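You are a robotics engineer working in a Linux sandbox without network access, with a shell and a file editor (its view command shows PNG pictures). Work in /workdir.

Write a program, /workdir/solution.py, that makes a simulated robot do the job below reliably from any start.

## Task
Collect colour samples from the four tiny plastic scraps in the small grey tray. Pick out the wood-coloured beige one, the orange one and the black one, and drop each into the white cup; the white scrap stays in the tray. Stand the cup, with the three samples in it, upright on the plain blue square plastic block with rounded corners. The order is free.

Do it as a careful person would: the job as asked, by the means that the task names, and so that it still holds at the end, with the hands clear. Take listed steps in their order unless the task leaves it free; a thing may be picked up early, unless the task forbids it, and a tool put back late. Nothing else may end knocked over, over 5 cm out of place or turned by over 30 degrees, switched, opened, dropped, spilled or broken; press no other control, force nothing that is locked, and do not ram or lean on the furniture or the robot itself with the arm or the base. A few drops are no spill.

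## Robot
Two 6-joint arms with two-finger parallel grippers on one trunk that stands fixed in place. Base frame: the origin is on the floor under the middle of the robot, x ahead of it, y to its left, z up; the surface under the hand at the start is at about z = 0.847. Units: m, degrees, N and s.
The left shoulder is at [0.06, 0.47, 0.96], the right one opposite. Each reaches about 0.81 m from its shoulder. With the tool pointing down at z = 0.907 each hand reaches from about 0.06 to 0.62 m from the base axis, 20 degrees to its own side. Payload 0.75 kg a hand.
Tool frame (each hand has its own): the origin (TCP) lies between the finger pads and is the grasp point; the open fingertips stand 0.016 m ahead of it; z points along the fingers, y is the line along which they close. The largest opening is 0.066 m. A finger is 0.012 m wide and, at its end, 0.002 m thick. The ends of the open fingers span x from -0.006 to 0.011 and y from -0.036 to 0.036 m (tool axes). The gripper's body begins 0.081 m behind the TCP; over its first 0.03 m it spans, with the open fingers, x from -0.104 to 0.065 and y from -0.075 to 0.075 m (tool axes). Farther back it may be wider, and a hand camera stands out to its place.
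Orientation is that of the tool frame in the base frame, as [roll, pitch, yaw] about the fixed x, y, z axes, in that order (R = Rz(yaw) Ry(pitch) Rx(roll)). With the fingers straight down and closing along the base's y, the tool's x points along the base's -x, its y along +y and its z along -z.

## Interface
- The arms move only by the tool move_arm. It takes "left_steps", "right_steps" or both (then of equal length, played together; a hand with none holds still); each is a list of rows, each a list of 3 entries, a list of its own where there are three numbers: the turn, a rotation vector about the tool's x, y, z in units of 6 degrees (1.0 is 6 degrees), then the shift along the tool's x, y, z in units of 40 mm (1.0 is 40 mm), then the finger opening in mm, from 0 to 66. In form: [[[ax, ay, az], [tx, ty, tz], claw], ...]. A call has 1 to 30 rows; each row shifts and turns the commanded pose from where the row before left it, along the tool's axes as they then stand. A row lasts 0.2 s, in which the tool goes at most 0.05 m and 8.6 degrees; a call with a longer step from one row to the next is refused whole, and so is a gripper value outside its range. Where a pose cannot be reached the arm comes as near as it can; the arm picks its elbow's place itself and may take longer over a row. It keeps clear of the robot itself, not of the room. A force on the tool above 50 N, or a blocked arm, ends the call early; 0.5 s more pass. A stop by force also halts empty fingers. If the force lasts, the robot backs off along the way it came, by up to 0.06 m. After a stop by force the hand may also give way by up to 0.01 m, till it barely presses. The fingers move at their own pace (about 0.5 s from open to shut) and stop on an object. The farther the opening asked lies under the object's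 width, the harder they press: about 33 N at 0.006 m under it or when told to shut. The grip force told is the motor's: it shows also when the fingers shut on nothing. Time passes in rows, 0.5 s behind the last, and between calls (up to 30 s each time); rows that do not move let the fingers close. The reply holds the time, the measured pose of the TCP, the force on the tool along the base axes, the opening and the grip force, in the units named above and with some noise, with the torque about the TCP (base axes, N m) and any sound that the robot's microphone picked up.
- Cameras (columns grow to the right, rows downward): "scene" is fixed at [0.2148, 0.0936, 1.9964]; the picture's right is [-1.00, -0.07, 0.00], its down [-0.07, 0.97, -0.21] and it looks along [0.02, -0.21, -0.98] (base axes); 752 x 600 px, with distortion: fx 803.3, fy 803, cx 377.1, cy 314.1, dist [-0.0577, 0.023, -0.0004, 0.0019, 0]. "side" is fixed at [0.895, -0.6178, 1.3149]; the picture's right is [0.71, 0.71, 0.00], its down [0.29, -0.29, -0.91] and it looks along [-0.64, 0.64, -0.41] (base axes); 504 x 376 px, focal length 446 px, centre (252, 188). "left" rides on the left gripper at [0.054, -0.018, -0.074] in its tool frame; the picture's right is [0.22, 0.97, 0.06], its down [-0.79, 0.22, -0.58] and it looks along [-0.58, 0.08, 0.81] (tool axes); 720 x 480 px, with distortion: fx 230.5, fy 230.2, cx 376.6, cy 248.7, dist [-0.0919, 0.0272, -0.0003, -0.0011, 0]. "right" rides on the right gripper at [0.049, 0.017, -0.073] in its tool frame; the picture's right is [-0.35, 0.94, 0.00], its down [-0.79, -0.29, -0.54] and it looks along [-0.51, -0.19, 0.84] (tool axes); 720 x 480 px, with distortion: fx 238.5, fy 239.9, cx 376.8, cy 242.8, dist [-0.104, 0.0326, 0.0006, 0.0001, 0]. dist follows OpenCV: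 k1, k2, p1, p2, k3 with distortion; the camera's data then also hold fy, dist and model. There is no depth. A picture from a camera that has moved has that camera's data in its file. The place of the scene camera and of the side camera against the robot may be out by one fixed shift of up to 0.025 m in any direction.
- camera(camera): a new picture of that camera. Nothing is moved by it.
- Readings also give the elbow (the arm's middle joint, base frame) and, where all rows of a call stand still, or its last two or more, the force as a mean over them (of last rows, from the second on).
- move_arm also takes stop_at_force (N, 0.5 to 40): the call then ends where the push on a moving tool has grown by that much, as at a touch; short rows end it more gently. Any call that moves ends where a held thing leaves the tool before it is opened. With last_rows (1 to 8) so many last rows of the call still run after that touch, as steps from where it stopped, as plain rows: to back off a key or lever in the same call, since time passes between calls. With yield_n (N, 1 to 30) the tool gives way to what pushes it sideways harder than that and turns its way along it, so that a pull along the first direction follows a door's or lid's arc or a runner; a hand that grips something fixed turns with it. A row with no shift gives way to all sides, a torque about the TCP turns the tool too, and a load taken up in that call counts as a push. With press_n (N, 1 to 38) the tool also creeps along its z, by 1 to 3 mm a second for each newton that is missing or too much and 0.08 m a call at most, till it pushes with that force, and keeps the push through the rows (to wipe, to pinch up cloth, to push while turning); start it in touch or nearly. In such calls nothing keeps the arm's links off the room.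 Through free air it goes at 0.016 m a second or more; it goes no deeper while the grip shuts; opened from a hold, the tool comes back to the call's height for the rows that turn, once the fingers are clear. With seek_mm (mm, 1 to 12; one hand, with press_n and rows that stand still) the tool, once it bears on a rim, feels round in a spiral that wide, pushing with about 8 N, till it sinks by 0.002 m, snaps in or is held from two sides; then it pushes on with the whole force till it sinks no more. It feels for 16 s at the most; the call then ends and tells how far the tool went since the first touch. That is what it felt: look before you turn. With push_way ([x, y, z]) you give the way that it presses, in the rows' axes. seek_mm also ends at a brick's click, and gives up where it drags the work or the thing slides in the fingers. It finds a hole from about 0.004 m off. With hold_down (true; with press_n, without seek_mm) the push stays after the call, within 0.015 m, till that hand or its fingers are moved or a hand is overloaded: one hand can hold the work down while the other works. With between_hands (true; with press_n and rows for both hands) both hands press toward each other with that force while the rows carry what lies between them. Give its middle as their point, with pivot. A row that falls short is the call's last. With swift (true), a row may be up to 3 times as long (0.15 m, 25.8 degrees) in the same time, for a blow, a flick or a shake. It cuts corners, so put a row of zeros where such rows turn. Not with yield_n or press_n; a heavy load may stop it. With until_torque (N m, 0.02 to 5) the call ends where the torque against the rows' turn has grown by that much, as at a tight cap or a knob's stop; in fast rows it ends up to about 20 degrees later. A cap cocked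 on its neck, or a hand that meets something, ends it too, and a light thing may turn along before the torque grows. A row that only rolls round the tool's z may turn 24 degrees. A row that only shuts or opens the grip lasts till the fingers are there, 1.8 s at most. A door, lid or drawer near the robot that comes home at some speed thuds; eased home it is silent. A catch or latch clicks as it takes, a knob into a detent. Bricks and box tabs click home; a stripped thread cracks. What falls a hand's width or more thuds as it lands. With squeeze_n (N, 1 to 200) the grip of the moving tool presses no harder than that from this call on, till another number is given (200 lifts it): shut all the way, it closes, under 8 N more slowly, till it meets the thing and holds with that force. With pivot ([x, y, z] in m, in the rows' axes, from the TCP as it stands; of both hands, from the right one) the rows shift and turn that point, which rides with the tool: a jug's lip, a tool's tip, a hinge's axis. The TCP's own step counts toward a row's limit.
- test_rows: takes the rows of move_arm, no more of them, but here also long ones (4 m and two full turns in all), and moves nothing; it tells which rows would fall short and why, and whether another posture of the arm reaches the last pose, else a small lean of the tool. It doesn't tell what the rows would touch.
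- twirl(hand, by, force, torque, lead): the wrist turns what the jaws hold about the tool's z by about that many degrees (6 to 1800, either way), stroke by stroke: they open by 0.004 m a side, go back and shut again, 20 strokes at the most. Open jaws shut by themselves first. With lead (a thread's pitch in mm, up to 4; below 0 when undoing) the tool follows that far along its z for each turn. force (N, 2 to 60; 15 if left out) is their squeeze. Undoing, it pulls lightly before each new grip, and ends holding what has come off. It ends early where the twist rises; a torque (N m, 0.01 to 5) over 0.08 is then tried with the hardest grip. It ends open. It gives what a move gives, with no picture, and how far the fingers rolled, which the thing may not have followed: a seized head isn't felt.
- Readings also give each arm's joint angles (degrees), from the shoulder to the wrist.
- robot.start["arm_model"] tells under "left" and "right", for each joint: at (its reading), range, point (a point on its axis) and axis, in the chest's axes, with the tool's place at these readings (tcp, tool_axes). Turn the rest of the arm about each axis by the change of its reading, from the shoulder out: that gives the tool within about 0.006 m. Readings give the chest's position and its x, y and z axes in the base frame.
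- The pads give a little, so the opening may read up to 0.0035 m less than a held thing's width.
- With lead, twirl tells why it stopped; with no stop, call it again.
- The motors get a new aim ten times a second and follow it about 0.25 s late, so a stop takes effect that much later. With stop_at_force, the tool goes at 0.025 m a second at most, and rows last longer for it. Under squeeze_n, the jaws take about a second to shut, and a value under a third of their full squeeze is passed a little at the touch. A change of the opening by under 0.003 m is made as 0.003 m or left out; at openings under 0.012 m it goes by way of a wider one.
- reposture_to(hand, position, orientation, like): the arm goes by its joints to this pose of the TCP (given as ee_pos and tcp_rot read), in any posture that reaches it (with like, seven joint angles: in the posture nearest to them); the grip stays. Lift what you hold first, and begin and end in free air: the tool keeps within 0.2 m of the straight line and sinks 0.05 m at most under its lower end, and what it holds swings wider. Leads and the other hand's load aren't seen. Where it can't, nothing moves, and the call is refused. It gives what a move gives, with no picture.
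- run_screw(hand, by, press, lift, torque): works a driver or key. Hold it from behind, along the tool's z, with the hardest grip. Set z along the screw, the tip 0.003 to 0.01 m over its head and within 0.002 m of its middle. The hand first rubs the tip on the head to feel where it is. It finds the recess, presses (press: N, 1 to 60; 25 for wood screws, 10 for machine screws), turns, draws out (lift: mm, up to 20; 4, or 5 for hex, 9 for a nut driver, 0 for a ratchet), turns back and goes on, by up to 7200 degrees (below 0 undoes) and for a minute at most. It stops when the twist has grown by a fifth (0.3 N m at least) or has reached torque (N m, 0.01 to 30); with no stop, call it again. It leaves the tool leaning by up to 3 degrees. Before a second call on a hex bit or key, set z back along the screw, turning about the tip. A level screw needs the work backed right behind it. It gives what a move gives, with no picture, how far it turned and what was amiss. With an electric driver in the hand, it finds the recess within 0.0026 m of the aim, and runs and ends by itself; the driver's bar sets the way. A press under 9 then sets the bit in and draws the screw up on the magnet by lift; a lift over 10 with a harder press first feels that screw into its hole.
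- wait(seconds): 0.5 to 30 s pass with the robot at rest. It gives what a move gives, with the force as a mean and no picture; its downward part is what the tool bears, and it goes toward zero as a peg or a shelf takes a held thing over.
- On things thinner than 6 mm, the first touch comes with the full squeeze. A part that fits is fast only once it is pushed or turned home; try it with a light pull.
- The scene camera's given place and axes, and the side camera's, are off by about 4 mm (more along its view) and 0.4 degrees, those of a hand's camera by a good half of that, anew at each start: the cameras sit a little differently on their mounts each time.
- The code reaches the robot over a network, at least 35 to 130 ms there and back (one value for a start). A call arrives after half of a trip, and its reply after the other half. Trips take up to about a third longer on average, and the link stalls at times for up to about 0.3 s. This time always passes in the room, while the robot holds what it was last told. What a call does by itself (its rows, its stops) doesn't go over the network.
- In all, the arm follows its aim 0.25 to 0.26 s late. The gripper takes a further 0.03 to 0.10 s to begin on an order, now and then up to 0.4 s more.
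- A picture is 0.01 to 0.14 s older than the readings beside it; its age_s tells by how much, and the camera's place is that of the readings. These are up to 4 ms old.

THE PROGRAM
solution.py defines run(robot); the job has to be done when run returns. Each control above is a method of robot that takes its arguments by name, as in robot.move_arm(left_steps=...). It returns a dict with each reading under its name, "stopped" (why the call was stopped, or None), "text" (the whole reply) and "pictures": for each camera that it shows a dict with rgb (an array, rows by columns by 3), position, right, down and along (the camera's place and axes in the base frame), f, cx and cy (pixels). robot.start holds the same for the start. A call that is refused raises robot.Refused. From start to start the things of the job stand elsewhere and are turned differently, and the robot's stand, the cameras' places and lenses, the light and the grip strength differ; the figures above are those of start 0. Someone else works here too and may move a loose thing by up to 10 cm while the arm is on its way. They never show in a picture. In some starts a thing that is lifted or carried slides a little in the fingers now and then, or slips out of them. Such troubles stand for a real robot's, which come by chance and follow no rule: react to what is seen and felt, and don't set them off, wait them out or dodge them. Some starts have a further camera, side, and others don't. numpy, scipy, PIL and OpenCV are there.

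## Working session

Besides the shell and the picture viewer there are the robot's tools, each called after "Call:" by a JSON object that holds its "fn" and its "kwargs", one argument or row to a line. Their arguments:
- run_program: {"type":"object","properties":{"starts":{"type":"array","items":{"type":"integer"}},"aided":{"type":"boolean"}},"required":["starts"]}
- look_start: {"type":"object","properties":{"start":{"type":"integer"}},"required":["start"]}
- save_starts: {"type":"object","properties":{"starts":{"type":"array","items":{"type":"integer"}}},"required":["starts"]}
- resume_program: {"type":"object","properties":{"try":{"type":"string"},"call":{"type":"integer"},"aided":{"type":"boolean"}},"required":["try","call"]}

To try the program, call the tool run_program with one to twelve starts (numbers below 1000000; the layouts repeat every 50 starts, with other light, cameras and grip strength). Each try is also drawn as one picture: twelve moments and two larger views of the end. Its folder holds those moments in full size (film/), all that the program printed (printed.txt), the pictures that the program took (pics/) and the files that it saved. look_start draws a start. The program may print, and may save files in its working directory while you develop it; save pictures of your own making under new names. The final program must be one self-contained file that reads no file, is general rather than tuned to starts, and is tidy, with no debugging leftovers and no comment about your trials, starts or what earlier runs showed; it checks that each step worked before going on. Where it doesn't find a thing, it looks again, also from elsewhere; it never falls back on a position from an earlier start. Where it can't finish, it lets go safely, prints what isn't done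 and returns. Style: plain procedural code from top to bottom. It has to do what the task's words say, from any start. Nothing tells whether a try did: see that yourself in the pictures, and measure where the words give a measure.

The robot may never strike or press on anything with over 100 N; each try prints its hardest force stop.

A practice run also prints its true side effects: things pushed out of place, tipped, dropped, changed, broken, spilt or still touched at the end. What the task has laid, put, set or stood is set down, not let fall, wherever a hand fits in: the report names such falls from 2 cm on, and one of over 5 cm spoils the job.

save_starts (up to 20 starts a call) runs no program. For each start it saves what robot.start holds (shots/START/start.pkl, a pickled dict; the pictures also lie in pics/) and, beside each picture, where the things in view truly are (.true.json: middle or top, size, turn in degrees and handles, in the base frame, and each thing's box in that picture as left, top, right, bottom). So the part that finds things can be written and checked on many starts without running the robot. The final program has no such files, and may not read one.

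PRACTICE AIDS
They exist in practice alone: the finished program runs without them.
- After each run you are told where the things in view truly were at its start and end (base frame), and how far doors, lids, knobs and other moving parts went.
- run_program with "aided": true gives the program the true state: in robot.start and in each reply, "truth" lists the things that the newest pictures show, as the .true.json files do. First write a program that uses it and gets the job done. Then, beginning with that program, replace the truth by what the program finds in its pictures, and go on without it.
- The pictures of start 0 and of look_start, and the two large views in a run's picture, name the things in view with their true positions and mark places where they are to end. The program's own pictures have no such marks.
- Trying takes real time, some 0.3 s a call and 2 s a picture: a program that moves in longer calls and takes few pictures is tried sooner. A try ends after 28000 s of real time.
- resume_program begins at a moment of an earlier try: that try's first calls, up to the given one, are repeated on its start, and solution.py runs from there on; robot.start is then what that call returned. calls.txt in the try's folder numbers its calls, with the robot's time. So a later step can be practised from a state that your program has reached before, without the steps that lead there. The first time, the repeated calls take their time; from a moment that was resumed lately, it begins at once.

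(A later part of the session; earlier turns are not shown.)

Call:
{"fn": "run_program", "kwargs": {
  "starts": [2],
  "aided": true
}}

```text
start 2: the program ran to its end; ended at 149 s after 88 calls; force stops 0; side effects: none; picture: runs/012_start2/film.png
truly, at the start (base frame, m): purge scrap middle [0.436, 0.105, 0.857], turned 49.0 degrees; desiccant cup middle [0.432, -0.134, 0.887], turned -60.0 degrees; purge scrap middle [0.416, 0.159, 0.857], turned -169.0 degrees; purge scrap middle [0.434, 0.136, 0.857], turned -22.0 degrees; weighing riser top [0.394, -0.299, 0.876], turned -22.0 degrees; purge scrap middle [0.436, 0.074, 0.857], turned -103.0 degrees; scrap tray middle [0.436, 0.122, 0.871], turned -103.0 degrees; weighing riser middle [0.394, -0.299, 0.862], turned -18.0 degrees; printed bracket middle [0.548, -0.162, 0.866], turned -31.0 degrees; printed gear middle [0.565, -0.029, 0.855], turned 114.0 degrees; sponge middle [0.546, -0.304, 0.863]
truly, at the end (base frame, m): purge scrap middle [0.384, -0.282, 0.888], turned 162.0 degrees; desiccant cup middle [0.395, -0.298, 0.916], turned -70.0 degrees; purge scrap middle [0.384, -0.295, 0.888], turned 72.0 degrees; purge scrap middle [0.402, -0.279, 0.888], turned -114.0 degrees; weighing riser top [0.394, -0.299, 0.876], turned -22.0 degrees; weighing riser middle [0.394, -0.299, 0.862], turned -18.0 degrees; scrap tray middle [0.436, 0.122, 0.871], turned -103.0 degrees; purge scrap middle [0.436, 0.074, 0.857], turned -103.0 degrees
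truly, parts that move: printer nine screen turns from -12 (shut) to 25 (open) degrees: -0 at the start, -0 to -0 on the way, -0 at the end; printer nine bed slides from -220 (shut) to 24 (open) mm: -120 at the start, -120 to -120 on the way, -120 at the end
```

```bash
cd /workdir && cut -c1-200 runs/012_start2/dev.txt
```

```text
  1 t3 l go_through<park<survey [81, 218, 218, -85, 0, 0] lag [ 1.2 -1.7 -1.6] F [1, -14, 8] w20.2 g0 
  2 t7 r go_through<park<survey [81, -220, 218, 85, 0, -1] lag [ 0.8  0.5 -1.6] F [3, 12, 8] w20.4 g0 
  3   scene sees block 0/2 score 1.00 m1.00 v1.00 c0 [ 397.4 -298.   850.8] -19 [56.5 56.5 30.7] err [ 0.   0.  -1.9  0.   0.  -0. ]
  3   scene sees cup 0/2 score 0.92 m0.92 v1.00 c1 [ 436.5 -131.6  852.1] 0 [40.5 40.5 79. ] err [-0.   0.1 -5.2 -0.   0.  -0. ]
  3   scene sees tray 0/2 score 0.97 m0.99 v0.95 c1 [443.2 127.1 853.3] 77 [72.1 47.5 45. ] err [-0.   0.  -8.2 -0.  -0.  -0. ]
  4 t12 l go_through<travel<look_towards [388, 176, 132, -42, 0, 0] lag [-2.8  2.1  1.6] F [-15, 13, -6] w20.2 g0 
  5   left sees tray 0/1 score 0.88 m0.99 v0.63 c3 [436.5 126.9 849.4] 77 [72.4 47.7 44.9] err [ 1.1 -0.1  1.   0.6 -1.7 -3.3]
  look left [-23.6   4.6 -15.5  51.8  -9.8   8.4] 5.6
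  look right [-85.4 -12.4  29.9  75.3   0.2  36.6] 13.3
  6 t14 l go_through<travel<close_in [476, 99, 130, -24, -3, -16] lag [-3.8  1.6  2.6] F [-25, 17, -8] w20.2 g0 
  7   left sees tray 0/1 score 1.00 m1.00 v1.00 c3 [437.  125.3 852. ] 77 [72.3 47.8 44.2] err [ 1.   0.1 -0.7 -0.5 -2.6 -3. ]
  7   scraps ora a138 (31.2 27.3) bei a96 (-15.8 -3.9) whi a103 (-45.6 -10.4) bla a94 (13.2 4.0)
  plan left [-43.6  -0.2  -0.1  -0.    0.6  29.4] 0.0
  plan right [61.7 31.6  0.2  0.4  0.6 27.3] 10.0
  drop left [-58.3  42.7   2.8   9.9   2.9  -8.8] 16.1
  drop right [ 71.9   2.8  -1.6   1.2  -1.5 -29.5] 5.4
  8 t17 l go_through<travel<reach_into_tray [438, 110, 74, -43, 0, 0] lag [0.  0.7 0.3] F [12, -11, 6] w29.2 g0 
  9   left sees tray 0/1 score 0.88 m0.93 v0.82 c1 [437.7 125.9 851.8] 77 [72.3 47.8 44. ] err [ 0.3 -0.6 -0.3 -0.4 -2.9 -3.4]
 10 t18 l ease_to<reach_into_tray<take_from_tray [439, 108, 60, -44, 1, 0] lag [ 0.6 -1.3  7.6] F [3, -4, 7] w29.2 g0 
   ease miss [ 0.6 -2.   7.9]
 11   left sees tray 1/3 score 0.73 m0.79 v0.81 c0 [437.9 126.1 851.9] 77 [72.3 47.8 43.9] err [-0.  -0.7 -0.4 -0.3 -3.4 -3.4]
 12 t20 l ease_to<reach_into_tray<take_from_tray [437, 109, 24, -44, 0, 0] lag [-0.6 -2.6  7.9] F [3, -3, 6] w29.2 g0 
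   ease miss [-1.3 -1.1  0.1]
 13   left sees tray 0/3 score 0.40 m0.48 v0.73 c0 [437.9 126.3 852. ] 77 [72.3 47.8 43.9] err [ 0.3 -1.  -0.6 -0.2 -3.7 -3.6]
 14 t22 l ease_to<reach_into_tray<take_from_tray [439, 109, 6, -44, 0, 0] lag [-0.1 -4.   7.5] F [5, -5, 6] w29.2 g0 
   ease miss [ 0.3 -1.  -0. ]
 15 t24 l grip<take_from_tray<collect [438, 110, 4, -44, 0, 0] lag [-0.8 -3.5  5.6] F [0, 0, 4] w14.1 g11 
 16 t26 l go_through<take_from_tray<collect [436, 112, 59, -44, -2, 2] lag [ -2.5   2.1 -19.9] F [-2, 1, -9] w14.1 g10 
  drop left [-57.7  42.8   0.4   5.3   0.1  -9. ] 15.5
 17 t30 l go_through<travel<close_in [437, -133, 122, -59, 22, -41] lag [1.1 2.3 2.6] F [-15, 24, -4] w14.1 g10 
 18   left sees cup 0/1 score 0.78 m0.82 v0.89 c9 [ 435.1 -128.4  852.2] 0 [39.9 39.9 77.7] err [-1.4 -1.   3.6 -0.1 -3.9 -3.3]
 19 t31 l ease_to<drop_in_cup<collect [439, -132, 92, -58, 23, -36] lag [2.  2.4 3.2] F [-18, 32, -5] w14.1 g10 
   ease miss [ 0.8  0.4 -0. ]
 20   left sees cup 0/3 score 0.70 m0.72 v0.95 c1 [ 435.1 -128.4  852. ] -0 [39.9 39.9 77.7] err [-1.2 -1.6  4.3  0.1 -4.  -3.3]
 21 t33 l ease_to<drop_in_cup<collect [438, -134, 73, -58, 24, -36] lag [2.1 0.8 7.8] F [7, -7, 7] w14.1 g9 
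   ease miss [ 0.4 -1.2  4.3]
 22 t34 l release<drop_in_cup<collect [436, -135, 70, -58, 23, -37] lag [0.  0.2 5.2] F [6, -10, 6] w23.1 g0 
  look left [ 81.1 -18.2 -34.2  49.  -24.9   0. ] 11.8
  look right [ 13.7  -0.2   4.6  46.2 -11.8   1. ] 4.6
 23 t39 l go_through<park<travel [84, 216, 215, -84, 4, 1] lag [ 3.7 -3.9 -2.3] F [3, -13, 6] w23.1 g0 
 24 t43 r go_through<travel<close_in [482, -129, 121, 14, -2, 4] lag [-0.9 -0.3  2.5] F [-22, -14, -6] w20.4 g0 
 25   right sees cup 0/1 score 0.82 m0.82 v1.00 c3 [ 431.9 -131.9  852.8] -0 [40.  40.  77.9] err [ 3.3  3.2 -1.3 -2.3  0.3 -0.3]
 25   scraps ora a0 (-0.0 -0.0) bei a73 (-10.0 -1.5) whi a72 (-28.2 -22.5) bla a35 (-26.5 -2.2)
  look left [-19.3   4.5 -19.5  50.  -12.3  29.5] 6.6
  look right [-90.1 -10.9  29.4  66.    8.6  21.1] 11.3
 26 t48 r go_through<travel<close_in [444, 56, 140, -90, 29, 10] lag [ 1.1 -1.9  1.4] F [-15, -28, -8] w20.4 g0 
 27   right sees tray 0/1 score 1.00 m1.00 v1.00 c9 [434.2 124.1 852.7] 78 [71.9 47.6 44.4] err [ 4.1  2.6  1.2 -0.9 -0.3 -2.2]
 27   scraps ora a183 (30.9 27.8) bei a1 (-44.1 -8.0) whi a46 (-45.8 -10.6) bla a92 (12.1 4.6)
  plan left [-41.7   0.4  -0.   -0.   -1.2  30.7] 0.0
  plan right [80.8 39.  -0.6 -0.3 -1.4 28. ] 25.5
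  drop left [-40.9  43.3   0.6   2.   -1.   -5.8] 17.2
  drop right [109.3   8.5   5.2   5.2   4.5 -29.3] 5.7
 28 t55 r go_through<park<travel [82, -216, 215, 84, 0, 1] lag [ 2.1  4.2 -2.1] F [2, 12, 5] w20.4 g0 
 29 t59 l go_through<travel<reach_into_tray [432, 135, 84, -42, 1, -1] lag [ 1.2 -1.1  9.6] F [4, -4, 6] w31.1 g0 
 30   left sees tray 0/1 score 0.76 m0.83 v0.77 c8 [434.2 124.3 851.9] 78 [71.9 47.6 45.7] err [-4.  -3.7  2.2  0.6 -3.5 -3. ]
 31 t60 l ease_to<reach_into_tray<take_from_tray [430, 137, 51, -42, 0, 0] lag [ 0.4 -0.6  8.2] F [4, -3, 7] w31.1 g0 
   ease miss [-0.8  0.8 -1.1]
 32   left sees tray 0/3 score 0.69 m0.78 v0.70 c1 [434.  124.3 852. ] 78 [71.9 47.6 45.7] err [-3.6 -3.8  1.6  0.8 -3.1 -3. ]
 33 t62 l ease_to<reach_into_tray<take_from_tray [432, 137, 23, -42, 0, 0] lag [1.2 0.  7.5] F [5, -2, 6] w31.1 g0 
   ease miss [ 0.6  0.7 -0.6]
 34   left sees tray 0/3 score 0.60 m0.72 v0.61 c0 [433.8 124.2 852. ] 78 [71.9 47.6 45.7] err [-3.1 -3.5  1.6  0.9 -3.1 -3.1]
 35 t64 l ease_to<reach_into_tray<take_from_tray [431, 135, 6, -42, 0, 0] lag [ 0.9 -0.9  7.6] F [5, -3, 6] w31.1 g0 
   ease miss [-0.3 -0.8  0. ]
 36 t66 l grip<take_from_tray<collect [431, 136, 5, -42, 0, 0] lag [ 1.3 -0.6  6.7] F [5, -4, 6] w13.2 g10 
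 37 t68 l go_through<take_from_tray<collect [427, 137, 62, -42, -1, 1] lag [ -3.4   1.4 -17.9] F [-1, 1, -9] w13.2 g10 
  drop left [-45.6  39.9  -7.9  -0.5  -6.7  -7. ] 16.6
 38 t72 l go_through<travel<close_in [429, -133, 129, -47, 22, -39] lag [ 2.3  2.2 11.1] F [3, -5, 7] w13.2 g10 
 39   left sees cup 0/1 score 0.83 m0.83 v1.00 c6 [ 432.6 -130.3  852.7] -0 [39.9 39.9 77.7] err [-3.4 -3.4  4.1  0.1 -4.  -3. ]
 40 t74 l ease_to<drop_in_cup<collect [427, -135, 84, -46, 22, -34] lag [1.6 1.8 3.1] F [-19, 32, -5] w13.2 g10 
   ease miss [-0.8 -0.3 -8.2]
 41   left sees cup 0/3 score 0.63 m0.68 v0.84 c0 [ 432.6 -130.3  852.6] -0 [39.9 39.9 77.8] err [-3.3 -3.7  4.6  0.  -3.9 -3. ]
 42 t75 l ease_to<drop_in_cup<collect [426, -137, 70, -46, 22, -34] lag [ 0.2 -0.5  2.1] F [6, -13, 5] w13.2 g9 
   ease miss [-1.6 -2.6 -1.2]
 43 t76 l release<drop_in_cup<collect [426, -137, 69, -46, 22, -34] lag [ 0.4 -0.6  1.8] F [7, -11, 6] w22.3 g0 
  look left [ 76.7 -18.6 -34.2  48.  -22.    3.1] 11.8
  look right [13.6 -0.8  2.8 48.5 -9.7  0. ] 4.6
 44 t81 l go_through<park<travel [84, 216, 216, -84, 3, 1] lag [ 2.9 -4.5 -1.4] F [2, -13, 6] w22.3 g0 
 45 t85 r go_through<travel<close_in [480, -129, 119, 14, -2, 3] lag [-2.6 -0.8  1. ] F [-24, -19, -9] w20.4 g0 
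 46   right sees cup 1/3 score 0.73 m0.73 v1.00 c2 [ 432.9 -129.9  852.7] -0 [40.  40.  77.8] err [ 3.5  1.9 -0.4 -0.9 -0.4 -1.9]
 46   scraps ora a0 (-0.5 -0.5) bei a96 (-17.6 14.7) whi a44 (-27.9 -22.5) bla a54 (4.4 8.4)
  look left [-23.5   6.6 -17.6  50.1 -13.3  25.8] 6.4
  look right [-90.6 -15.8  15.9  71.7 -24.   23.4] 12.9
 47 t89 r go_through<park<travel [81, -215, 215, 85, 0, 0] lag [ 0.7  4.9 -2.3] F [2, 12, 6] w20.4 g0 
 48 t93 l go_through<travel<close_in [473, 95, 147, -24, -2, -19] lag [-0.4  2.5  3.5] F [-25, 17, -10] w22.3 g0 
 49   left sees tray 0/1 score 1.00 m1.00 v1.00 c9 [434.  123.6 851.1] 78 [72.  47.6 46.7] err [-4.6 -2.9  1.3  0.3 -3.9 -2.2]
 49   scraps ora a138 (31.7 27.2) bei a0 (-48.0 -13.2) whi a83 (-47.4 -11.7) bla a0 (-69.2 -39.9)
  plan left [-12.   -3.6   1.8  -0.1  -0.5  28.8] 0.3
  plan right [22.7 35.7 19.9  5.  -3.  30.1] 110.8
  drop left [-43.1  41.8  -6.8   6.8  -6.8  -9.2] 15.5
  drop right [ 14.6   9.5  -5.1   5.1  -3.8 -29.3] 5.5
 50 t96 l go_through<travel<reach_into_tray [419, 158, 73, -11, -3, 2] lag [ 1.2  1.  -3.4] F [14, -10, 3] w29.4 g0 
 51   left sees tray 0/1 score 0.83 m0.92 v0.68 c2 [433.8 123.7 851.1] 78 [72.  47.7 46.7] err [-4.  -3.2  1.1  0.3 -3.  -2.7]
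 52 t97 l ease_to<reach_into_tray<take_from_tray [416, 159, 54, -12, -3, 3] lag [ 1.2  1.7 -4.3] F [15, -12, 3] w29.4 g0 
   ease miss [-0.2  0.8 -0.8]
 53   left sees tray 0/3 score 0.71 m0.82 v0.62 c0 [433.7 123.7 851.1] 78 [72.1 47.7 46.7] err [-3.7 -3.3  1.4  0.4 -2.7 -2.9]
 54 t99 l ease_to<reach_into_tray<take_from_tray [415, 158, 35, -12, -2, 2] lag [2.  0.  5.7] F [5, -4, 6] w29.4 g0 
   ease miss [ 0.9 -1.4 10.3]
 55 t100 l ease_to<reach_into_tray<take_from_tray [414, 158, 27, -12, -3, 2] lag [ 2.1 -1.1  7.9] F [4, -4, 6] w29.4 g0 
   ease miss [ 0.1 -1.1  2.2]
 56   left sees tray 1/3 score 0.60 m0.72 v0.57 c0 [433.7 123.8 851.1] 78 [72.1 47.7 46.6] err [-3.7 -3.5  1.5  0.4 -2.6 -3. ]
 57 t102 l ease_to<reach_into_tray<take_from_tray [413, 161, 7, -12, -3, 3] lag [ 1.8 -0.3  8.2] F [4, -2, 6] w29.4 g0 
   ease miss [-0.4  0.8  0.3]
 58 t103 l grip<take_from_tray<collect [413, 161, 5, -12, -3, 3] lag [ 2.  -0.5  6.7] F [5, -3, 6] w13.4 g10 
 59 t105 l go_through<take_from_tray<collect [413, 159, 64, -12, -5, 4] lag [ -2.9   0.6 -16.7] F [-2, 1, -9] w13.4 g10 
  drop left [-46.2  42.   -0.1   7.7   1.   -9.4] 15.4
 60 t110 l go_through<travel<close_in [439, -131, 121, -47, 29, -36] lag [1.2 4.5 2. ] F [-16, 29, -5] w13.2 g10 
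 61   left sees cup 0/1 score 0.76 m0.80 v0.88 c8 [ 432.8 -130.2  851.5] -0 [40.  40.1 78. ] err [-4.  -3.4  4.6  0.4 -3.5 -2.9]
 62 t111 l ease_to<drop_in_cup<collect [440, -136, 93, -47, 29, -31] lag [2.6 3.3 3.4] F [-18, 32, -6] w13.2 g10 
   ease miss [ 1.5 -1.2  1.2]
 63   left sees cup 0/3 score 0.73 m0.75 v0.96 c0 [ 432.9 -130.2  851.4] -0 [40.1 40.1 78. ] err [-4.2 -3.3  4.9  0.4 -3.8 -2.8]
 64 t113 l ease_to<drop_in_cup<collect [439, -138, 73, -46, 29, -31] lag [2.6 0.3 7.9] F [-5, 9, 2] w13.2 g10 
   ease miss [ 0.1 -2.9  4.3]
 65 t114 l release<drop_in_cup<collect [439, -138, 70, -46, 29, -30] lag [2.3 0.5 5. ] F [6, -10, 7] w22.3 g0 
  look left [ 84.6 -19.2 -33.9  51.9 -21.3  17.5] 12.5
  look right [ 99.   -4.8  -9.8  43.8 -35.7   7.8] 4.7
 66 t119 l go_through<park<travel [83, 216, 216, -84, 3, 1] lag [ 2.  -4.4 -2.1] F [3, -13, 5] w22.3 g0 
 67 t122 r go_through<travel<close_in [459, -81, 127, 99, 10, -3] lag [-1.9  0.1  1.3] F [-21, -22, -9] w20.4 g0 
 68   right sees cup 1/3 score 0.69 m0.69 v1.00 c3 [ 432.6 -130.8  851.5] -0 [40.1 40.1 78. ] err [ 3.8  2.3  0.1 -1.6 -0.2 -1.8]
 68   scraps ora a77 (-12.9 1.4) bei a32 (-18.1 14.7) whi a64 (-28.7 -22.5) bla a44 (0.7 19.7)
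  carry left [-37.8  51.3   0.6 -45.8] 287.1
  carry right [47.1  0.2  0.3 32.5] 0.0
 69 t126 r go_through<travel<look_towards [368, -305, 125, 28, -1, 0] lag [-1.9  1.5 -5.2] F [14, 8, 2] w20.4 g0 
 70   right sees block 0/1 score 0.90 m0.96 v0.78 c2 [ 395.3 -292.2  851.4] -18 [55.8 55.8 30.1] err [ 4.7  1.9  0.3 -1.9 -0.8 -2.1]
  carry left [-37.9  51.3   0.7 -45.8] 284.2
  carry right [46.9 -0.   0.5 32.7] 0.0
 71 t129 r go_through<travel<close_in [406, -107, 122, 47, 4, -4] lag [-0.5 -1.   5.6] F [-4, -6, 2] w24.4 g0 
 72   right sees cup 0/1 score 0.81 m0.84 v0.92 c2 [ 432.7 -131.   851.4] -0 [40.1 40.1 78. ] err [ 4.5  1.9  1.  -2.1 -1.9 -2. ]
 73 t130 r ease_to<take_cup<stand_cup [406, -104, 92, 47, 5, -4] lag [-0.5  1.2  6.7] F [3, 4, 6] w24.4 g0 
   ease miss [0.3 2.2 1.9]
 74   right sees cup 0/1 score 0.85 m0.88 v0.91 c0 [ 432.8 -131.   851.4] -0 [40.1 40.1 78. ] err [ 4.1  2.2  0.9 -2.3 -2.4 -2.1]
 75 t132 r ease_to<take_cup<stand_cup [407, -105, 57, 47, 4, -4] lag [-0.3  2.2  7.2] F [3, 4, 6] w24.4 g0 
   ease miss [0.4 1.1 0.8]
 76 t134 r grip<take_cup<stand_cup [407, -105, 55, 47, 4, -4] lag [0.4 2.  5.9] F [2, 0, 6] w2.3 g17 
  carry right [46.9 -0.   0.5 32.5] 0.0
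 77 t138 r go_through<travel<close_in [376, -258, 122, 32, 2, -5] lag [-0.7  3.4 -6.1] F [14, 10, 2] w2.3 g18 
 78   right sees block 0/1 score 0.84 m0.97 v0.56 c0 [ 396.1 -292.5  851.4] -18 [55.8 55.8 30.2] err [ 3.9  2.2  0.9 -2.3 -2.2 -1.9]
 79 t139 r ease_to<set_down<stand_cup [376, -262, 98, 33, 3, -5] lag [-1.   3.3 -5.6] F [13, 11, 2] w2.3 g17 
   ease miss [-0.1  0.1  0.5]
 80 t140 r ease_to<set_down<stand_cup [377, -262, 88, 33, 4, -4] lag [-0.8  2.7 -0.9] F [8, 6, 4] w2.3 g17 
   ease miss [ 0.3 -0.6  4.7]
 81 t141 r ease_to<set_down<stand_cup [377, -263, 88, 32, 4, -5] lag [-0.2  1.2  3.1] F [4, 2, 5] w2.3 g18 
   ease miss [ 0.6 -1.5  4. ]
 82 t142 r ease_to<set_down<stand_cup [376, -264, 84, 32, 3, -5] lag [-0.5 -0.9  3.7] F [-9, -6, -1] w2.3 g17 
   ease miss [-0.3 -2.1  0.5]
 83 t143 r release<set_down<stand_cup [376, -264, 84, 33, 3, -5] lag [-0.5 -0.9  3.6] F [-3, -3, 3] w20.4 g0 
  look left [ 77.7 -45.6 -34.2  78.3  48.1  32.4] 57.6
  look right [26.4 -2.5  5.6 47.4 -9.2  5.2] 4.3
 84 t145 r go_through<travel<close_in [439, -279, 153, 26, -4, 5] lag [-3.5  0.1  0.2] F [-17, -7, -7] w20.4 g0 
 85   right sees cup 1/3 score 0.42 m0.42 v1.00 c2 [ 400.3 -292.9  881.5] -0 [40.1 40.1 78.1] err [ 3.6  2.8  0.8 -3.3 -2.2 -1.8]
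 85   scraps ora a87 (-9.8 3.4) bei a11 (-8.5 16.4) whi a45 (-26.4 24.3) bla a41 (8.0 18.6)
 86   right sees block 0/3 score 0.00 m0.65 v0.25 c2 [ 396.5 -293.1  851.2] -18 [55.9 55.9 30.2] err [ 2.   2.9  0.9 -3.3 -1.2 -1.8]
 87 t149 r go_through<park<run [79, -219, 211, 85, 0, -1] lag [-0.6  0.8 -7.5] F [0, 1, -9] w20.4 g0 
```

Call:
{"fn": "run_program", "kwargs": {
  "starts": [4,7,9,10,13,14,15,17,18,20,22,27],
  "aided": true
}}

```text
start 4: the program ran to its end; ended at 250 s after 187 calls; force stops 0; side effects: none; picture: runs/013_start4/film.png
truly, at the start (base frame, m): purge scrap middle [0.34, 0.117, 0.864], turned -14.0 degrees; desiccant cup middle [0.362, -0.226, 0.892], turned 87.0 degrees; purge scrap middle [0.352, 0.084, 0.864], turned 23.0 degrees; purge scrap middle [0.375, 0.069, 0.864], turned 169.0 degrees; weighing riser top [0.489, -0.394, 0.885], turned 5.0 degrees; weighing riser middle [0.489, -0.394, 0.87], turned 9.0 degrees; sanding block middle [0.612, -0.304, 0.869], turned -27.0 degrees; purge scrap middle [0.357, 0.024, 0.864], turned -104.0 degrees; scrap tray middle [0.358, 0.068, 0.878], turned -104.0 degrees
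truly, at the end (base frame, m): purge scrap middle [0.308, 0.138, 0.864], turned 21.0 degrees; desiccant cup middle [0.489, -0.395, 0.925], turned 57.0 degrees; purge scrap middle [0.486, -0.399, 0.896], turned 125.0 degrees; purge scrap middle [0.489, -0.374, 0.898], turned 176.0 degrees; weighing riser top [0.489, -0.394, 0.885], turned 5.0 degrees; scrap tray middle [0.335, 0.082, 0.878], turned -93.0 degrees; purge scrap middle [0.346, 0.035, 0.864], turned -94.0 degrees
truly, parts that move: dryer heat dial turns from -50 (shut) to 50 (open) degrees: -50 at the start, -50 to -50 on the way, -50 at the end; dryer start key slides from 0 (shut) to 2 (open) mm: -0 at the start, -0 to -0 on the way, -0 at the end
Setback: the scrap is not in the fingers
Setback: the scrap is not in the fingers
Setback: the scrap is not in the fingers
Setback: the scrap is not in the fingers
Setback: the scrap is not in the fingers

start 7: the program ran to its end; ended at 490 s after 287 calls; force stops 0; side effects: beads cup tipped; scrap on the floor; scrap on the floor; beads cup was dropped, not set down; desiccant cup was let fall 78 cm into its place; picture: runs/013_start7/film.png
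truly, at the start (base frame, m): purge scrap middle [0.337, 0.159, 0.854], turned -62.0 degrees; desiccant cup middle [0.476, -0.078, 0.884], turned 33.0 degrees; purge scrap middle [0.341, 0.097, 0.854], turned -32.0 degrees; purge scrap middle [0.364, 0.14, 0.854], turned -83.0 degrees; weighing riser top [0.482, -0.263, 0.872], turned 134.0 degrees; scrap tray middle [0.343, 0.113, 0.868], turned -96.0 degrees; purge scrap middle [0.348, 0.068, 0.854], turned -96.0 degrees; weighing riser middle [0.482, -0.263, 0.858], turned 138.0 degrees; sponge middle [0.589, -0.094, 0.86]; printed gear middle [0.589, 0.099, 0.852], turned -96.0 degrees; nail brush middle [0.629, -0.211, 0.861], turned -144.0 degrees
truly, at the end (base frame, m): purge scrap middle [0.177, -0.055, 0.057], turned 86.0 degrees; desiccant cup middle [0.195, -0.052, 0.082], turned 102.0 degrees; weighing riser top [0.482, -0.263, 0.872], turned 134.0 degrees; scrap tray middle [0.348, 0.099, 0.868], turned -95.0 degrees; purge scrap middle [0.348, 0.058, 0.854], turned -96.0 degrees
truly, parts that move: printer nine screen turns from -12 (shut) to 25 (open) degrees: -0 at the start, -0 to -0 on the way, -0 at the end; dryer heat dial turns from -50 (shut) to 50 (open) degrees: -50 at the start, -50 to -50 on the way, -50 at the end
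Setback: the cup is not to be seen
Setback: the cup is not to be seen
Setback: the cup is not to be seen
Setback: the cup is not to be seen
Setback: the cup is not to be seen
Setback: the cup is not to be seen
Setback: the cup is not to be seen
Setback: the cup is not to be seen

start 9: the program ran to its end; ended at 138 s after 93 calls; force stops 0; side effects: none; picture: runs/013_start9/film.png
truly, at the start (base frame, m): purge scrap middle [0.374, -0.12, 0.863], turned -5.0 degrees; desiccant cup middle [0.418, 0.063, 0.888], turned -85.0 degrees; purge scrap middle [0.371, -0.167, 0.863], turned 125.0 degrees; purge scrap middle [0.339, -0.171, 0.863], turned -158.0 degrees; weighing riser top [0.382, 0.269, 0.883], turned -108.0 degrees; scrap tray middle [0.365, -0.166, 0.877], turned -97.0 degrees; purge scrap middle [0.369, -0.21, 0.863], turned -97.0 degrees; weighing riser middle [0.382, 0.269, 0.868], turned -104.0 degrees; printed bracket middle [0.53, 0.018, 0.872], turned 5.0 degrees; printed gear middle [0.529, 0.133, 0.861], turned -121.0 degrees; sponge middle [0.619, -0.15, 0.869]; printed gear middle [0.607, 0.074, 0.861], turned -97.0 degrees
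truly, at the end (base frame, m): purge scrap middle [0.374, 0.253, 0.893], turned -38.0 degrees; desiccant cup middle [0.382, 0.27, 0.919], turned -69.0 degrees; purge scrap middle [0.368, 0.266, 0.895], turned 44.0 degrees; purge scrap middle [0.389, 0.253, 0.893], turned -54.0 degrees; weighing riser top [0.382, 0.269, 0.883], turned -108.0 degrees; scrap tray middle [0.365, -0.165, 0.877], turned -98.0 degrees; purge scrap middle [0.369, -0.209, 0.863], turned -98.0 degrees; weighing riser middle [0.382, 0.269, 0.868], turned -104.0 degrees
truly, parts that move: printer nine bed slides from -220 (shut) to 24 (open) mm: -120 at the start, -120 to -120 on the way, -120 at the end
Setback: the fingers did not get astride the cup's wall

start 10: the program ran to its end; ended at 136 s after 89 calls; force stops 0; side effects: none; picture: runs/013_start10/film.png
truly, at the start (base frame, m): purge scrap middle [0.368, 0.008, 0.856], turned 141.0 degrees; desiccant cup middle [0.409, -0.246, 0.881], turned -1.0 degrees; purge scrap middle [0.416, 0.014, 0.856], turned -85.0 degrees; purge scrap middle [0.394, 0.039, 0.856], turned -104.0 degrees; weighing riser top [0.418, -0.451, 0.876], turned 15.0 degrees; weighing riser middle [0.418, -0.451, 0.861], turned 19.0 degrees; sanding block middle [0.563, -0.346, 0.861], turned -26.0 degrees; purge scrap middle [0.399, -0.027, 0.856], turned -93.0 degrees; sponge middle [0.544, -0.124, 0.862]; nail brush middle [0.595, -0.208, 0.863], turned -158.0 degrees; filament spool middle [0.509, 0.818, 0.989], turned -36.0 degrees; scrap tray middle [0.391, 0.016, 0.867], turned -93.0 degrees; printed gear middle [0.59, 0.218, 0.854], turned -112.0 degrees; printed clip middle [0.594, -0.527, 0.854], turned 55.0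 degrees
truly, at the end (base frame, m): purge scrap middle [0.432, -0.447, 0.887], turned 158.0 degrees; desiccant cup middle [0.421, -0.453, 0.912], turned -41.0 degrees; purge scrap middle [0.414, -0.452, 0.888], turned 72.0 degrees; purge scrap middle [0.433, -0.464, 0.887], turned 178.0 degrees; weighing riser top [0.418, -0.451, 0.876], turned 15.0 degrees; scrap tray middle [0.384, 0.022, 0.867], turned -94.0 degrees; purge scrap middle [0.394, -0.024, 0.856], turned -93.0 degrees
truly, parts that move: dryer heat dial turns from -50 (shut) to 50 (open) degrees: -50 at the start, -50 to -50 on the way, -50 at the end; dryer start key slides from 0 (shut) to 2 (open) mm: -0 at the start, -0 to -0 on the way, -0 at the end

start 13: the program ran to its end; ended at 203 s after 134 calls; force stops 0; side effects: beads cup tipped; scrap on the floor; scrap on the floor; beads cup was dropped, not set down; desiccant cup was let fall 7 cm into its place; picture: runs/013_start13/film.png
truly, at the start (base frame, m): purge scrap middle [0.504, 0.227, 0.869], turned -49.0 degrees; desiccant cup middle [0.538, 0.004, 0.894], turned 8.0 degrees; purge scrap middle [0.518, 0.154, 0.869], turned -117.0 degrees; purge scrap middle [0.53, 0.193, 0.869], turned -123.0 degrees; weighing riser top [0.452, -0.103, 0.888], turned 77.0 degrees; weighing riser middle [0.452, -0.103, 0.874], turned 81.0 degrees; scrap tray middle [0.539, 0.181, 0.881], turned -85.0 degrees; purge scrap middle [0.553, 0.139, 0.869], turned -85.0 degrees; sponge middle [0.62, -0.042, 0.875]; printed gear middle [0.663, 0.134, 0.867], turned -116.0 degrees
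truly, at the end (base frame, m): desiccant cup middle [0.356, 0.05, 0.89], turned 44.0 degrees; purge scrap middle [0.359, 0.05, 0.869], turned -93.0 degrees; purge scrap middle [-0.122, 0.9, 0.016], turned -57.0 degrees; weighing riser top [0.452, -0.103, 0.888], turned 77.0 degrees; weighing riser middle [0.452, -0.103, 0.874], turned 81.0 degrees
truly, parts that move: printer nine bed slides from -220 (shut) to 24 (open) mm: -120 at the start, -120 to -120 on the way, -120 at the end
Setback: the block does not show from close by
Setback: the cup is not to be seen
Setback: the cup is not to be seen

start 14: the program ran to its end; ended at 615 s after 366 calls; force stops 0; side effects: beads cup tipped; scrap is still touched; beads cup was dropped, not set down; desiccant cup was let fall 14 cm into its place; picture: runs/013_start14/film.png
truly, at the start (base frame, m): purge scrap middle [0.449, 0.15, 0.864], turned -8.0 degrees; desiccant cup middle [0.402, -0.049, 0.893], turned -94.0 degrees; purge scrap middle [0.4, 0.161, 0.864], turned 141.0 degrees; purge scrap middle [0.409, 0.122, 0.864], turned -146.0 degrees; weighing riser top [0.307, -0.259, 0.882], turned 166.0 degrees; scrap tray middle [0.419, 0.114, 0.875], turned -101.0 degrees; purge scrap middle [0.42, 0.069, 0.864], turned -101.0 degrees; weighing riser middle [0.307, -0.259, 0.868], turned 170.0 degrees; nail brush middle [0.568, -0.106, 0.872], turned -83.0 degrees; printed bracket middle [0.607, 0.135, 0.873], turned -5.0 degrees; sponge middle [0.6, 0.016, 0.871]
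truly, at the end (base frame, m): desiccant cup middle [0.315, 0.323, 0.893], turned 90.0 degrees; purge scrap middle [0.079, 0.218, 1.079], turned -11.0 degrees; purge scrap middle [0.04, 0.181, 0.053], turned 23.0 degrees; weighing riser top [0.307, -0.259, 0.882], turned 166.0 degrees; weighing riser middle [0.307, -0.259, 0.868], turned 170.0 degrees; scrap tray middle [0.44, 0.105, 0.875], turned -114.0 degrees; purge scrap middle [0.428, 0.064, 0.864], turned -113.0 degrees
truly, parts that move: dryer heat dial turns from -50 (shut) to 50 (open) degrees: -50 at the start, -50 to -50 on the way, -50 at the end
Setback: the cup is not to be seen
Setback: the cup is not to be seen
Setback: the cup is not to be seen
Setback: the cup is not to be seen
Setback: the cup is not to be seen
Setback: the cup is not to be seen
Setback: the cup is not to be seen
Setback: the cup is not to be seen
Setback: the cup is not to be seen
Setback: the cup is not to be seen
Setback: the cup is not to be seen
Setback: the cup is not to be seen
Setback: the cup is not to be seen

start 15: the program ran to its end; ended at 157 s after 92 calls; force stops 0; side effects: none; picture: runs/013_start15/film.png
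truly, at the start (base frame, m): purge scrap middle [0.364, 0.218, 0.859], turned -118.0 degrees; desiccant cup middle [0.346, -0.137, 0.885], turned 3.0 degrees; purge scrap middle [0.37, 0.179, 0.859], turned -36.0 degrees; purge scrap middle [0.347, 0.152, 0.859], turned 102.0 degrees; weighing riser top [0.347, -0.277, 0.877], turned -95.0 degrees; scrap tray middle [0.355, 0.159, 0.871], turned -103.0 degrees; purge scrap middle [0.355, 0.111, 0.859], turned -103.0 degrees; weighing riser middle [0.347, -0.277, 0.863], turned -91.0 degrees; sponge middle [0.588, -0.122, 0.865]; printed gear middle [0.578, 0.167, 0.856], turned -32.0 degrees; printed bracket middle [0.62, 0.032, 0.867], turned 6.0 degrees
truly, at the end (base frame, m): purge scrap middle [0.366, -0.277, 0.888], turned -112.0 degrees; desiccant cup middle [0.348, -0.277, 0.915], turned -13.0 degrees; purge scrap middle [0.33, -0.28, 0.888], turned -159.0 degrees; purge scrap middle [0.345, -0.261, 0.888], turned -98.0 degrees; weighing riser top [0.347, -0.277, 0.877], turned -95.0 degrees; weighing riser middle [0.347, -0.277, 0.863], turned -91.0 degrees; scrap tray middle [0.353, 0.162, 0.871], turned -103.0 degrees; purge scrap middle [0.353, 0.114, 0.859], turned -103.0 degrees
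truly, parts that move: dryer heat dial turns from -50 (shut) to 50 (open) degrees: -50 at the start, -50 to -50 on the way, -50 at the end

start 17: the program ran to its end; ended at 309 s after 221 calls; force stops 0; side effects: none; picture: runs/013_start17/film.png
truly, at the start (base frame, m): purge scrap middle [0.405, 0.119, 0.862], turned 58.0 degrees; desiccant cup middle [0.475, -0.036, 0.89], turned -90.0 degrees; purge scrap middle [0.349, 0.121, 0.862], turned -5.0 degrees; purge scrap middle [0.367, 0.185, 0.862], turned -154.0 degrees; weighing riser top [0.294, -0.269, 0.88], turned 53.0 degrees; scrap tray middle [0.379, 0.126, 0.874], turned -95.0 degrees; purge scrap middle [0.385, 0.082, 0.862], turned -95.0 degrees; weighing riser middle [0.294, -0.269, 0.866], turned 57.0 degrees; printed bracket middle [0.522, 0.133, 0.873], turned -8.0 degrees; printed gear middle [0.531, 0.198, 0.86], turned -20.0 degrees; printed gear middle [0.586, 0.301, 0.86], turned -133.0 degrees; sponge middle [0.569, -0.09, 0.869]; printer nine screen middle [0.652, 0.31, 1.31], turned to -0.0 degrees (shut -12.0, open 25.0); sanding block middle [0.548, -0.31, 0.867], turned -70.0 degrees; printer nine lamp key middle [0.704, 0.15, 1.309], slid to -0.0 (shut 0.0, open 0.002)
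truly, at the end (base frame, m): purge scrap middle [0.316, -0.271, 0.892], turned 52.0 degrees; desiccant cup middle [0.298, -0.269, 0.918], turned -109.0 degrees; purge scrap middle [0.305, -0.281, 0.89], turned -133.0 degrees; purge scrap middle [0.29, -0.272, 0.892], turned 95.0 degrees; weighing riser top [0.294, -0.269, 0.88], turned 53.0 degrees; weighing riser middle [0.294, -0.269, 0.866], turned 57.0 degrees; scrap tray middle [0.378, 0.128, 0.874], turned -95.0 degrees; purge scrap middle [0.385, 0.083, 0.862], turned -95.0 degrees
truly, parts that move: printer nine screen turns from -12 (shut) to 25 (open) degrees: -0 at the start, -0 to -0 on the way, -0 at the end; printer nine lamp key slides from 0 (shut) to 2 (open) mm: -0 at the start, -0 to -0 on the way, -0 at the end
Setback: the cup does not show from close by
Setback: the cup does not show from close by
Setback: the cup does not show from close by

start 18: the program ran to its end; ended at 167 s after 118 calls; force stops 0; side effects: none; picture: runs/013_start18/film.png
truly, at the start (base frame, m): purge scrap middle [0.365, -0.018, 0.86], turned -162.0 degrees; desiccant cup middle [0.421, -0.266, 0.886], turned -37.0 degrees; purge scrap middle [0.361, 0.05, 0.86], turned -149.0 degrees; purge scrap middle [0.393, -0.016, 0.86], turned -57.0 degrees; weighing riser top [0.291, -0.476, 0.88], turned -162.0 degrees; weighing riser middle [0.291, -0.476, 0.865], turned -158.0 degrees; printed clip middle [0.497, -0.52, 0.858], turned 69.0 degrees; filament spool middle [0.531, 0.777, 0.993], turned -38.0 degrees; sanding block middle [0.607, -0.444, 0.865], turned -22.0 degrees; purge scrap middle [0.375, -0.063, 0.86], turned -104.0 degrees; nail brush middle [0.618, -0.23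, 0.867], turned -157.0 degrees; printed gear middle [0.599, 0.201, 0.858], turned -53.0 degrees; sponge middle [0.568, -0.134, 0.866]; scrap tray middle [0.377, -0.016, 0.873], turned -104.0 degrees
truly, at the end (base frame, m): purge scrap middle [0.279, -0.489, 0.89], turned -178.0 degrees; desiccant cup middle [0.293, -0.479, 0.917], turned -66.0 degrees; purge scrap middle [0.295, -0.483, 0.892], turned 60.0 degrees; purge scrap middle [0.309, -0.484, 0.89], turned -46.0 degrees; weighing riser top [0.291, -0.476, 0.88], turned -162.0 degrees; weighing riser middle [0.291, -0.476, 0.865], turned -158.0 degrees; purge scrap middle [0.386, -0.076, 0.86], turned 129.0 degrees; scrap tray middle [0.375, -0.015, 0.873], turned -94.0 degrees
truly, parts that move: dryer heat dial turns from -50 (shut) to 50 (open) degrees: -50 at the start, -50 to -50 on the way, -50 at the end

start 20: the program ran to its end; ended at 163 s after 98 calls; force stops 0; side effects: none; picture: runs/013_start20/film.png
truly, at the start (base frame, m): purge scrap middle [0.415, 0.152, 0.866], turned 7.0 degrees; desiccant cup middle [0.478, -0.109, 0.893], turned 2.0 degrees; purge scrap middle [0.38, 0.192, 0.866], turned -153.0 degrees; purge scrap middle [0.38, 0.123, 0.866], turned -88.0 degrees; weighing riser top [0.363, -0.178, 0.888], turned 72.0 degrees; weighing riser middle [0.363, -0.178, 0.873], turned 76.0 degrees; scrap tray middle [0.391, 0.15, 0.878], turned -74.0 degrees; purge scrap middle [0.413, 0.11, 0.866], turned -74.0 degrees; printed bracket middle [0.579, 0.109, 0.877], turned -64.0 degrees; printed gear middle [0.543, 0.236, 0.865], turned -47.0 degrees
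truly, at the end (base frame, m): purge scrap middle [0.362, -0.165, 0.9], turned 70.0 degrees; desiccant cup middle [0.361, -0.179, 0.925], turned 10.0 degrees; purge scrap middle [0.349, -0.187, 0.9], turned -104.0 degrees; purge scrap middle [0.345, -0.17, 0.9], turned 67.0 degrees; weighing riser top [0.363, -0.178, 0.888], turned 72.0 degrees; weighing riser middle [0.363, -0.178, 0.873], turned 76.0 degrees; scrap tray middle [0.392, 0.149, 0.878], turned -74.0 degrees; purge scrap middle [0.413, 0.11, 0.866], turned -74.0 degrees

start 22: the program ran to its end; ended at 188 s after 108 calls; force stops 0; side effects: none; picture: runs/013_start22/film.png
truly, at the start (base frame, m): purge scrap middle [0.373, 0.066, 0.862], turned 51.0 degrees; desiccant cup middle [0.324, -0.221, 0.887], turned 2.0 degrees; purge scrap middle [0.353, -0.004, 0.862], turned -175.0 degrees; purge scrap middle [0.337, 0.056, 0.862], turned -151.0 degrees; weighing riser top [0.416, -0.388, 0.882], turned -153.0 degrees; weighing riser middle [0.416, -0.388, 0.867], turned -149.0 degrees; purge scrap middle [0.395, -0.017, 0.862], turned -77.0 degrees; filament spool middle [0.512, 0.8, 0.994], turned -35.0 degrees; sanding block middle [0.58, -0.4, 0.866], turned -12.0 degrees; scrap tray middle [0.376, 0.025, 0.874], turned -77.0 degrees
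truly, at the end (base frame, m): desiccant cup middle [0.414, -0.387, 0.918], turned -25.0 degrees; purge scrap middle [0.401, -0.394, 0.894], turned -6.0 degrees; weighing riser top [0.416, -0.388, 0.882], turned -153.0 degrees; scrap tray middle [0.377, 0.033, 0.874], turned -79.0 degrees; purge scrap middle [0.394, -0.012, 0.862], turned -79.0 degrees; weighing riser middle [0.416, -0.388, 0.867], turned -149.0 degrees
truly, parts that move: dryer heat dial turns from -50 (shut) to 50 (open) degrees: -50 at the start, -50 to -50 on the way, -50 at the end

start 27: the program ran to its end; ended at 121 s after 87 calls; force stops 0; side effects: none; picture: runs/013_start27/film.png
truly, at the start (base frame, m): purge scrap middle [0.397, 0.267, 0.865], turned -149.0 degrees; desiccant cup middle [0.415, 0.127, 0.896], turned -116.0 degrees; purge scrap middle [0.335, 0.307, 0.865], turned -74.0 degrees; purge scrap middle [0.342, 0.218, 0.865], turned -100.0 degrees; weighing riser top [0.323, -0.004, 0.885], turned 110.0 degrees; scrap tray middle [0.366, 0.257, 0.878], turned -80.0 degrees; purge scrap middle [0.384, 0.211, 0.865], turned -80.0 degrees; printed gear middle [0.576, 0.292, 0.863], turned -74.0 degrees; printed clip middle [0.541, -0.44, 0.863], turned 98.0 degrees; printed gear middle [0.551, 0.205, 0.863], turned 87.0 degrees; printer nine screen middle [0.67, 0.283, 1.312], turned to -0.0 degrees (shut -12.0, open 25.0); sanding block middle [0.548, -0.342, 0.87], turned -1.0 degrees; job card middle [0.54, -0.606, 0.866], turned -87.0 degrees; pad of job cards middle [0.544, -0.603, 0.86], turned -89.0 degrees; printed bracket middle [0.557, 0.122, 0.876], turned -44.0 degrees
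truly, at the end (base frame, m): purge scrap middle [0.322, -0.028, 0.896], turned -135.0 degrees; desiccant cup middle [0.323, -0.007, 0.926], turned -131.0 degrees; purge scrap middle [0.315, 0.002, 0.897], turned 8.0 degrees; purge scrap middle [0.339, -0.012, 0.897], turned -119.0 degrees; weighing riser top [0.323, -0.004, 0.885], turned 110.0 degrees; scrap tray middle [0.365, 0.258, 0.878], turned -79.0 degrees; purge scrap middle [0.384, 0.212, 0.865], turned -79.0 degrees; weighing riser middle [0.323, -0.004, 0.87], turned 114.0 degrees
truly, parts that move: printer nine screen turns from -12 (shut) to 25 (open) degrees: -0 at the start, -0 to -0 on the way, -0 at the end; printer nine bed slides from -220 (shut) to 24 (open) mm: -120 at the start, -120 to -120 on the way, -120 at the end
```

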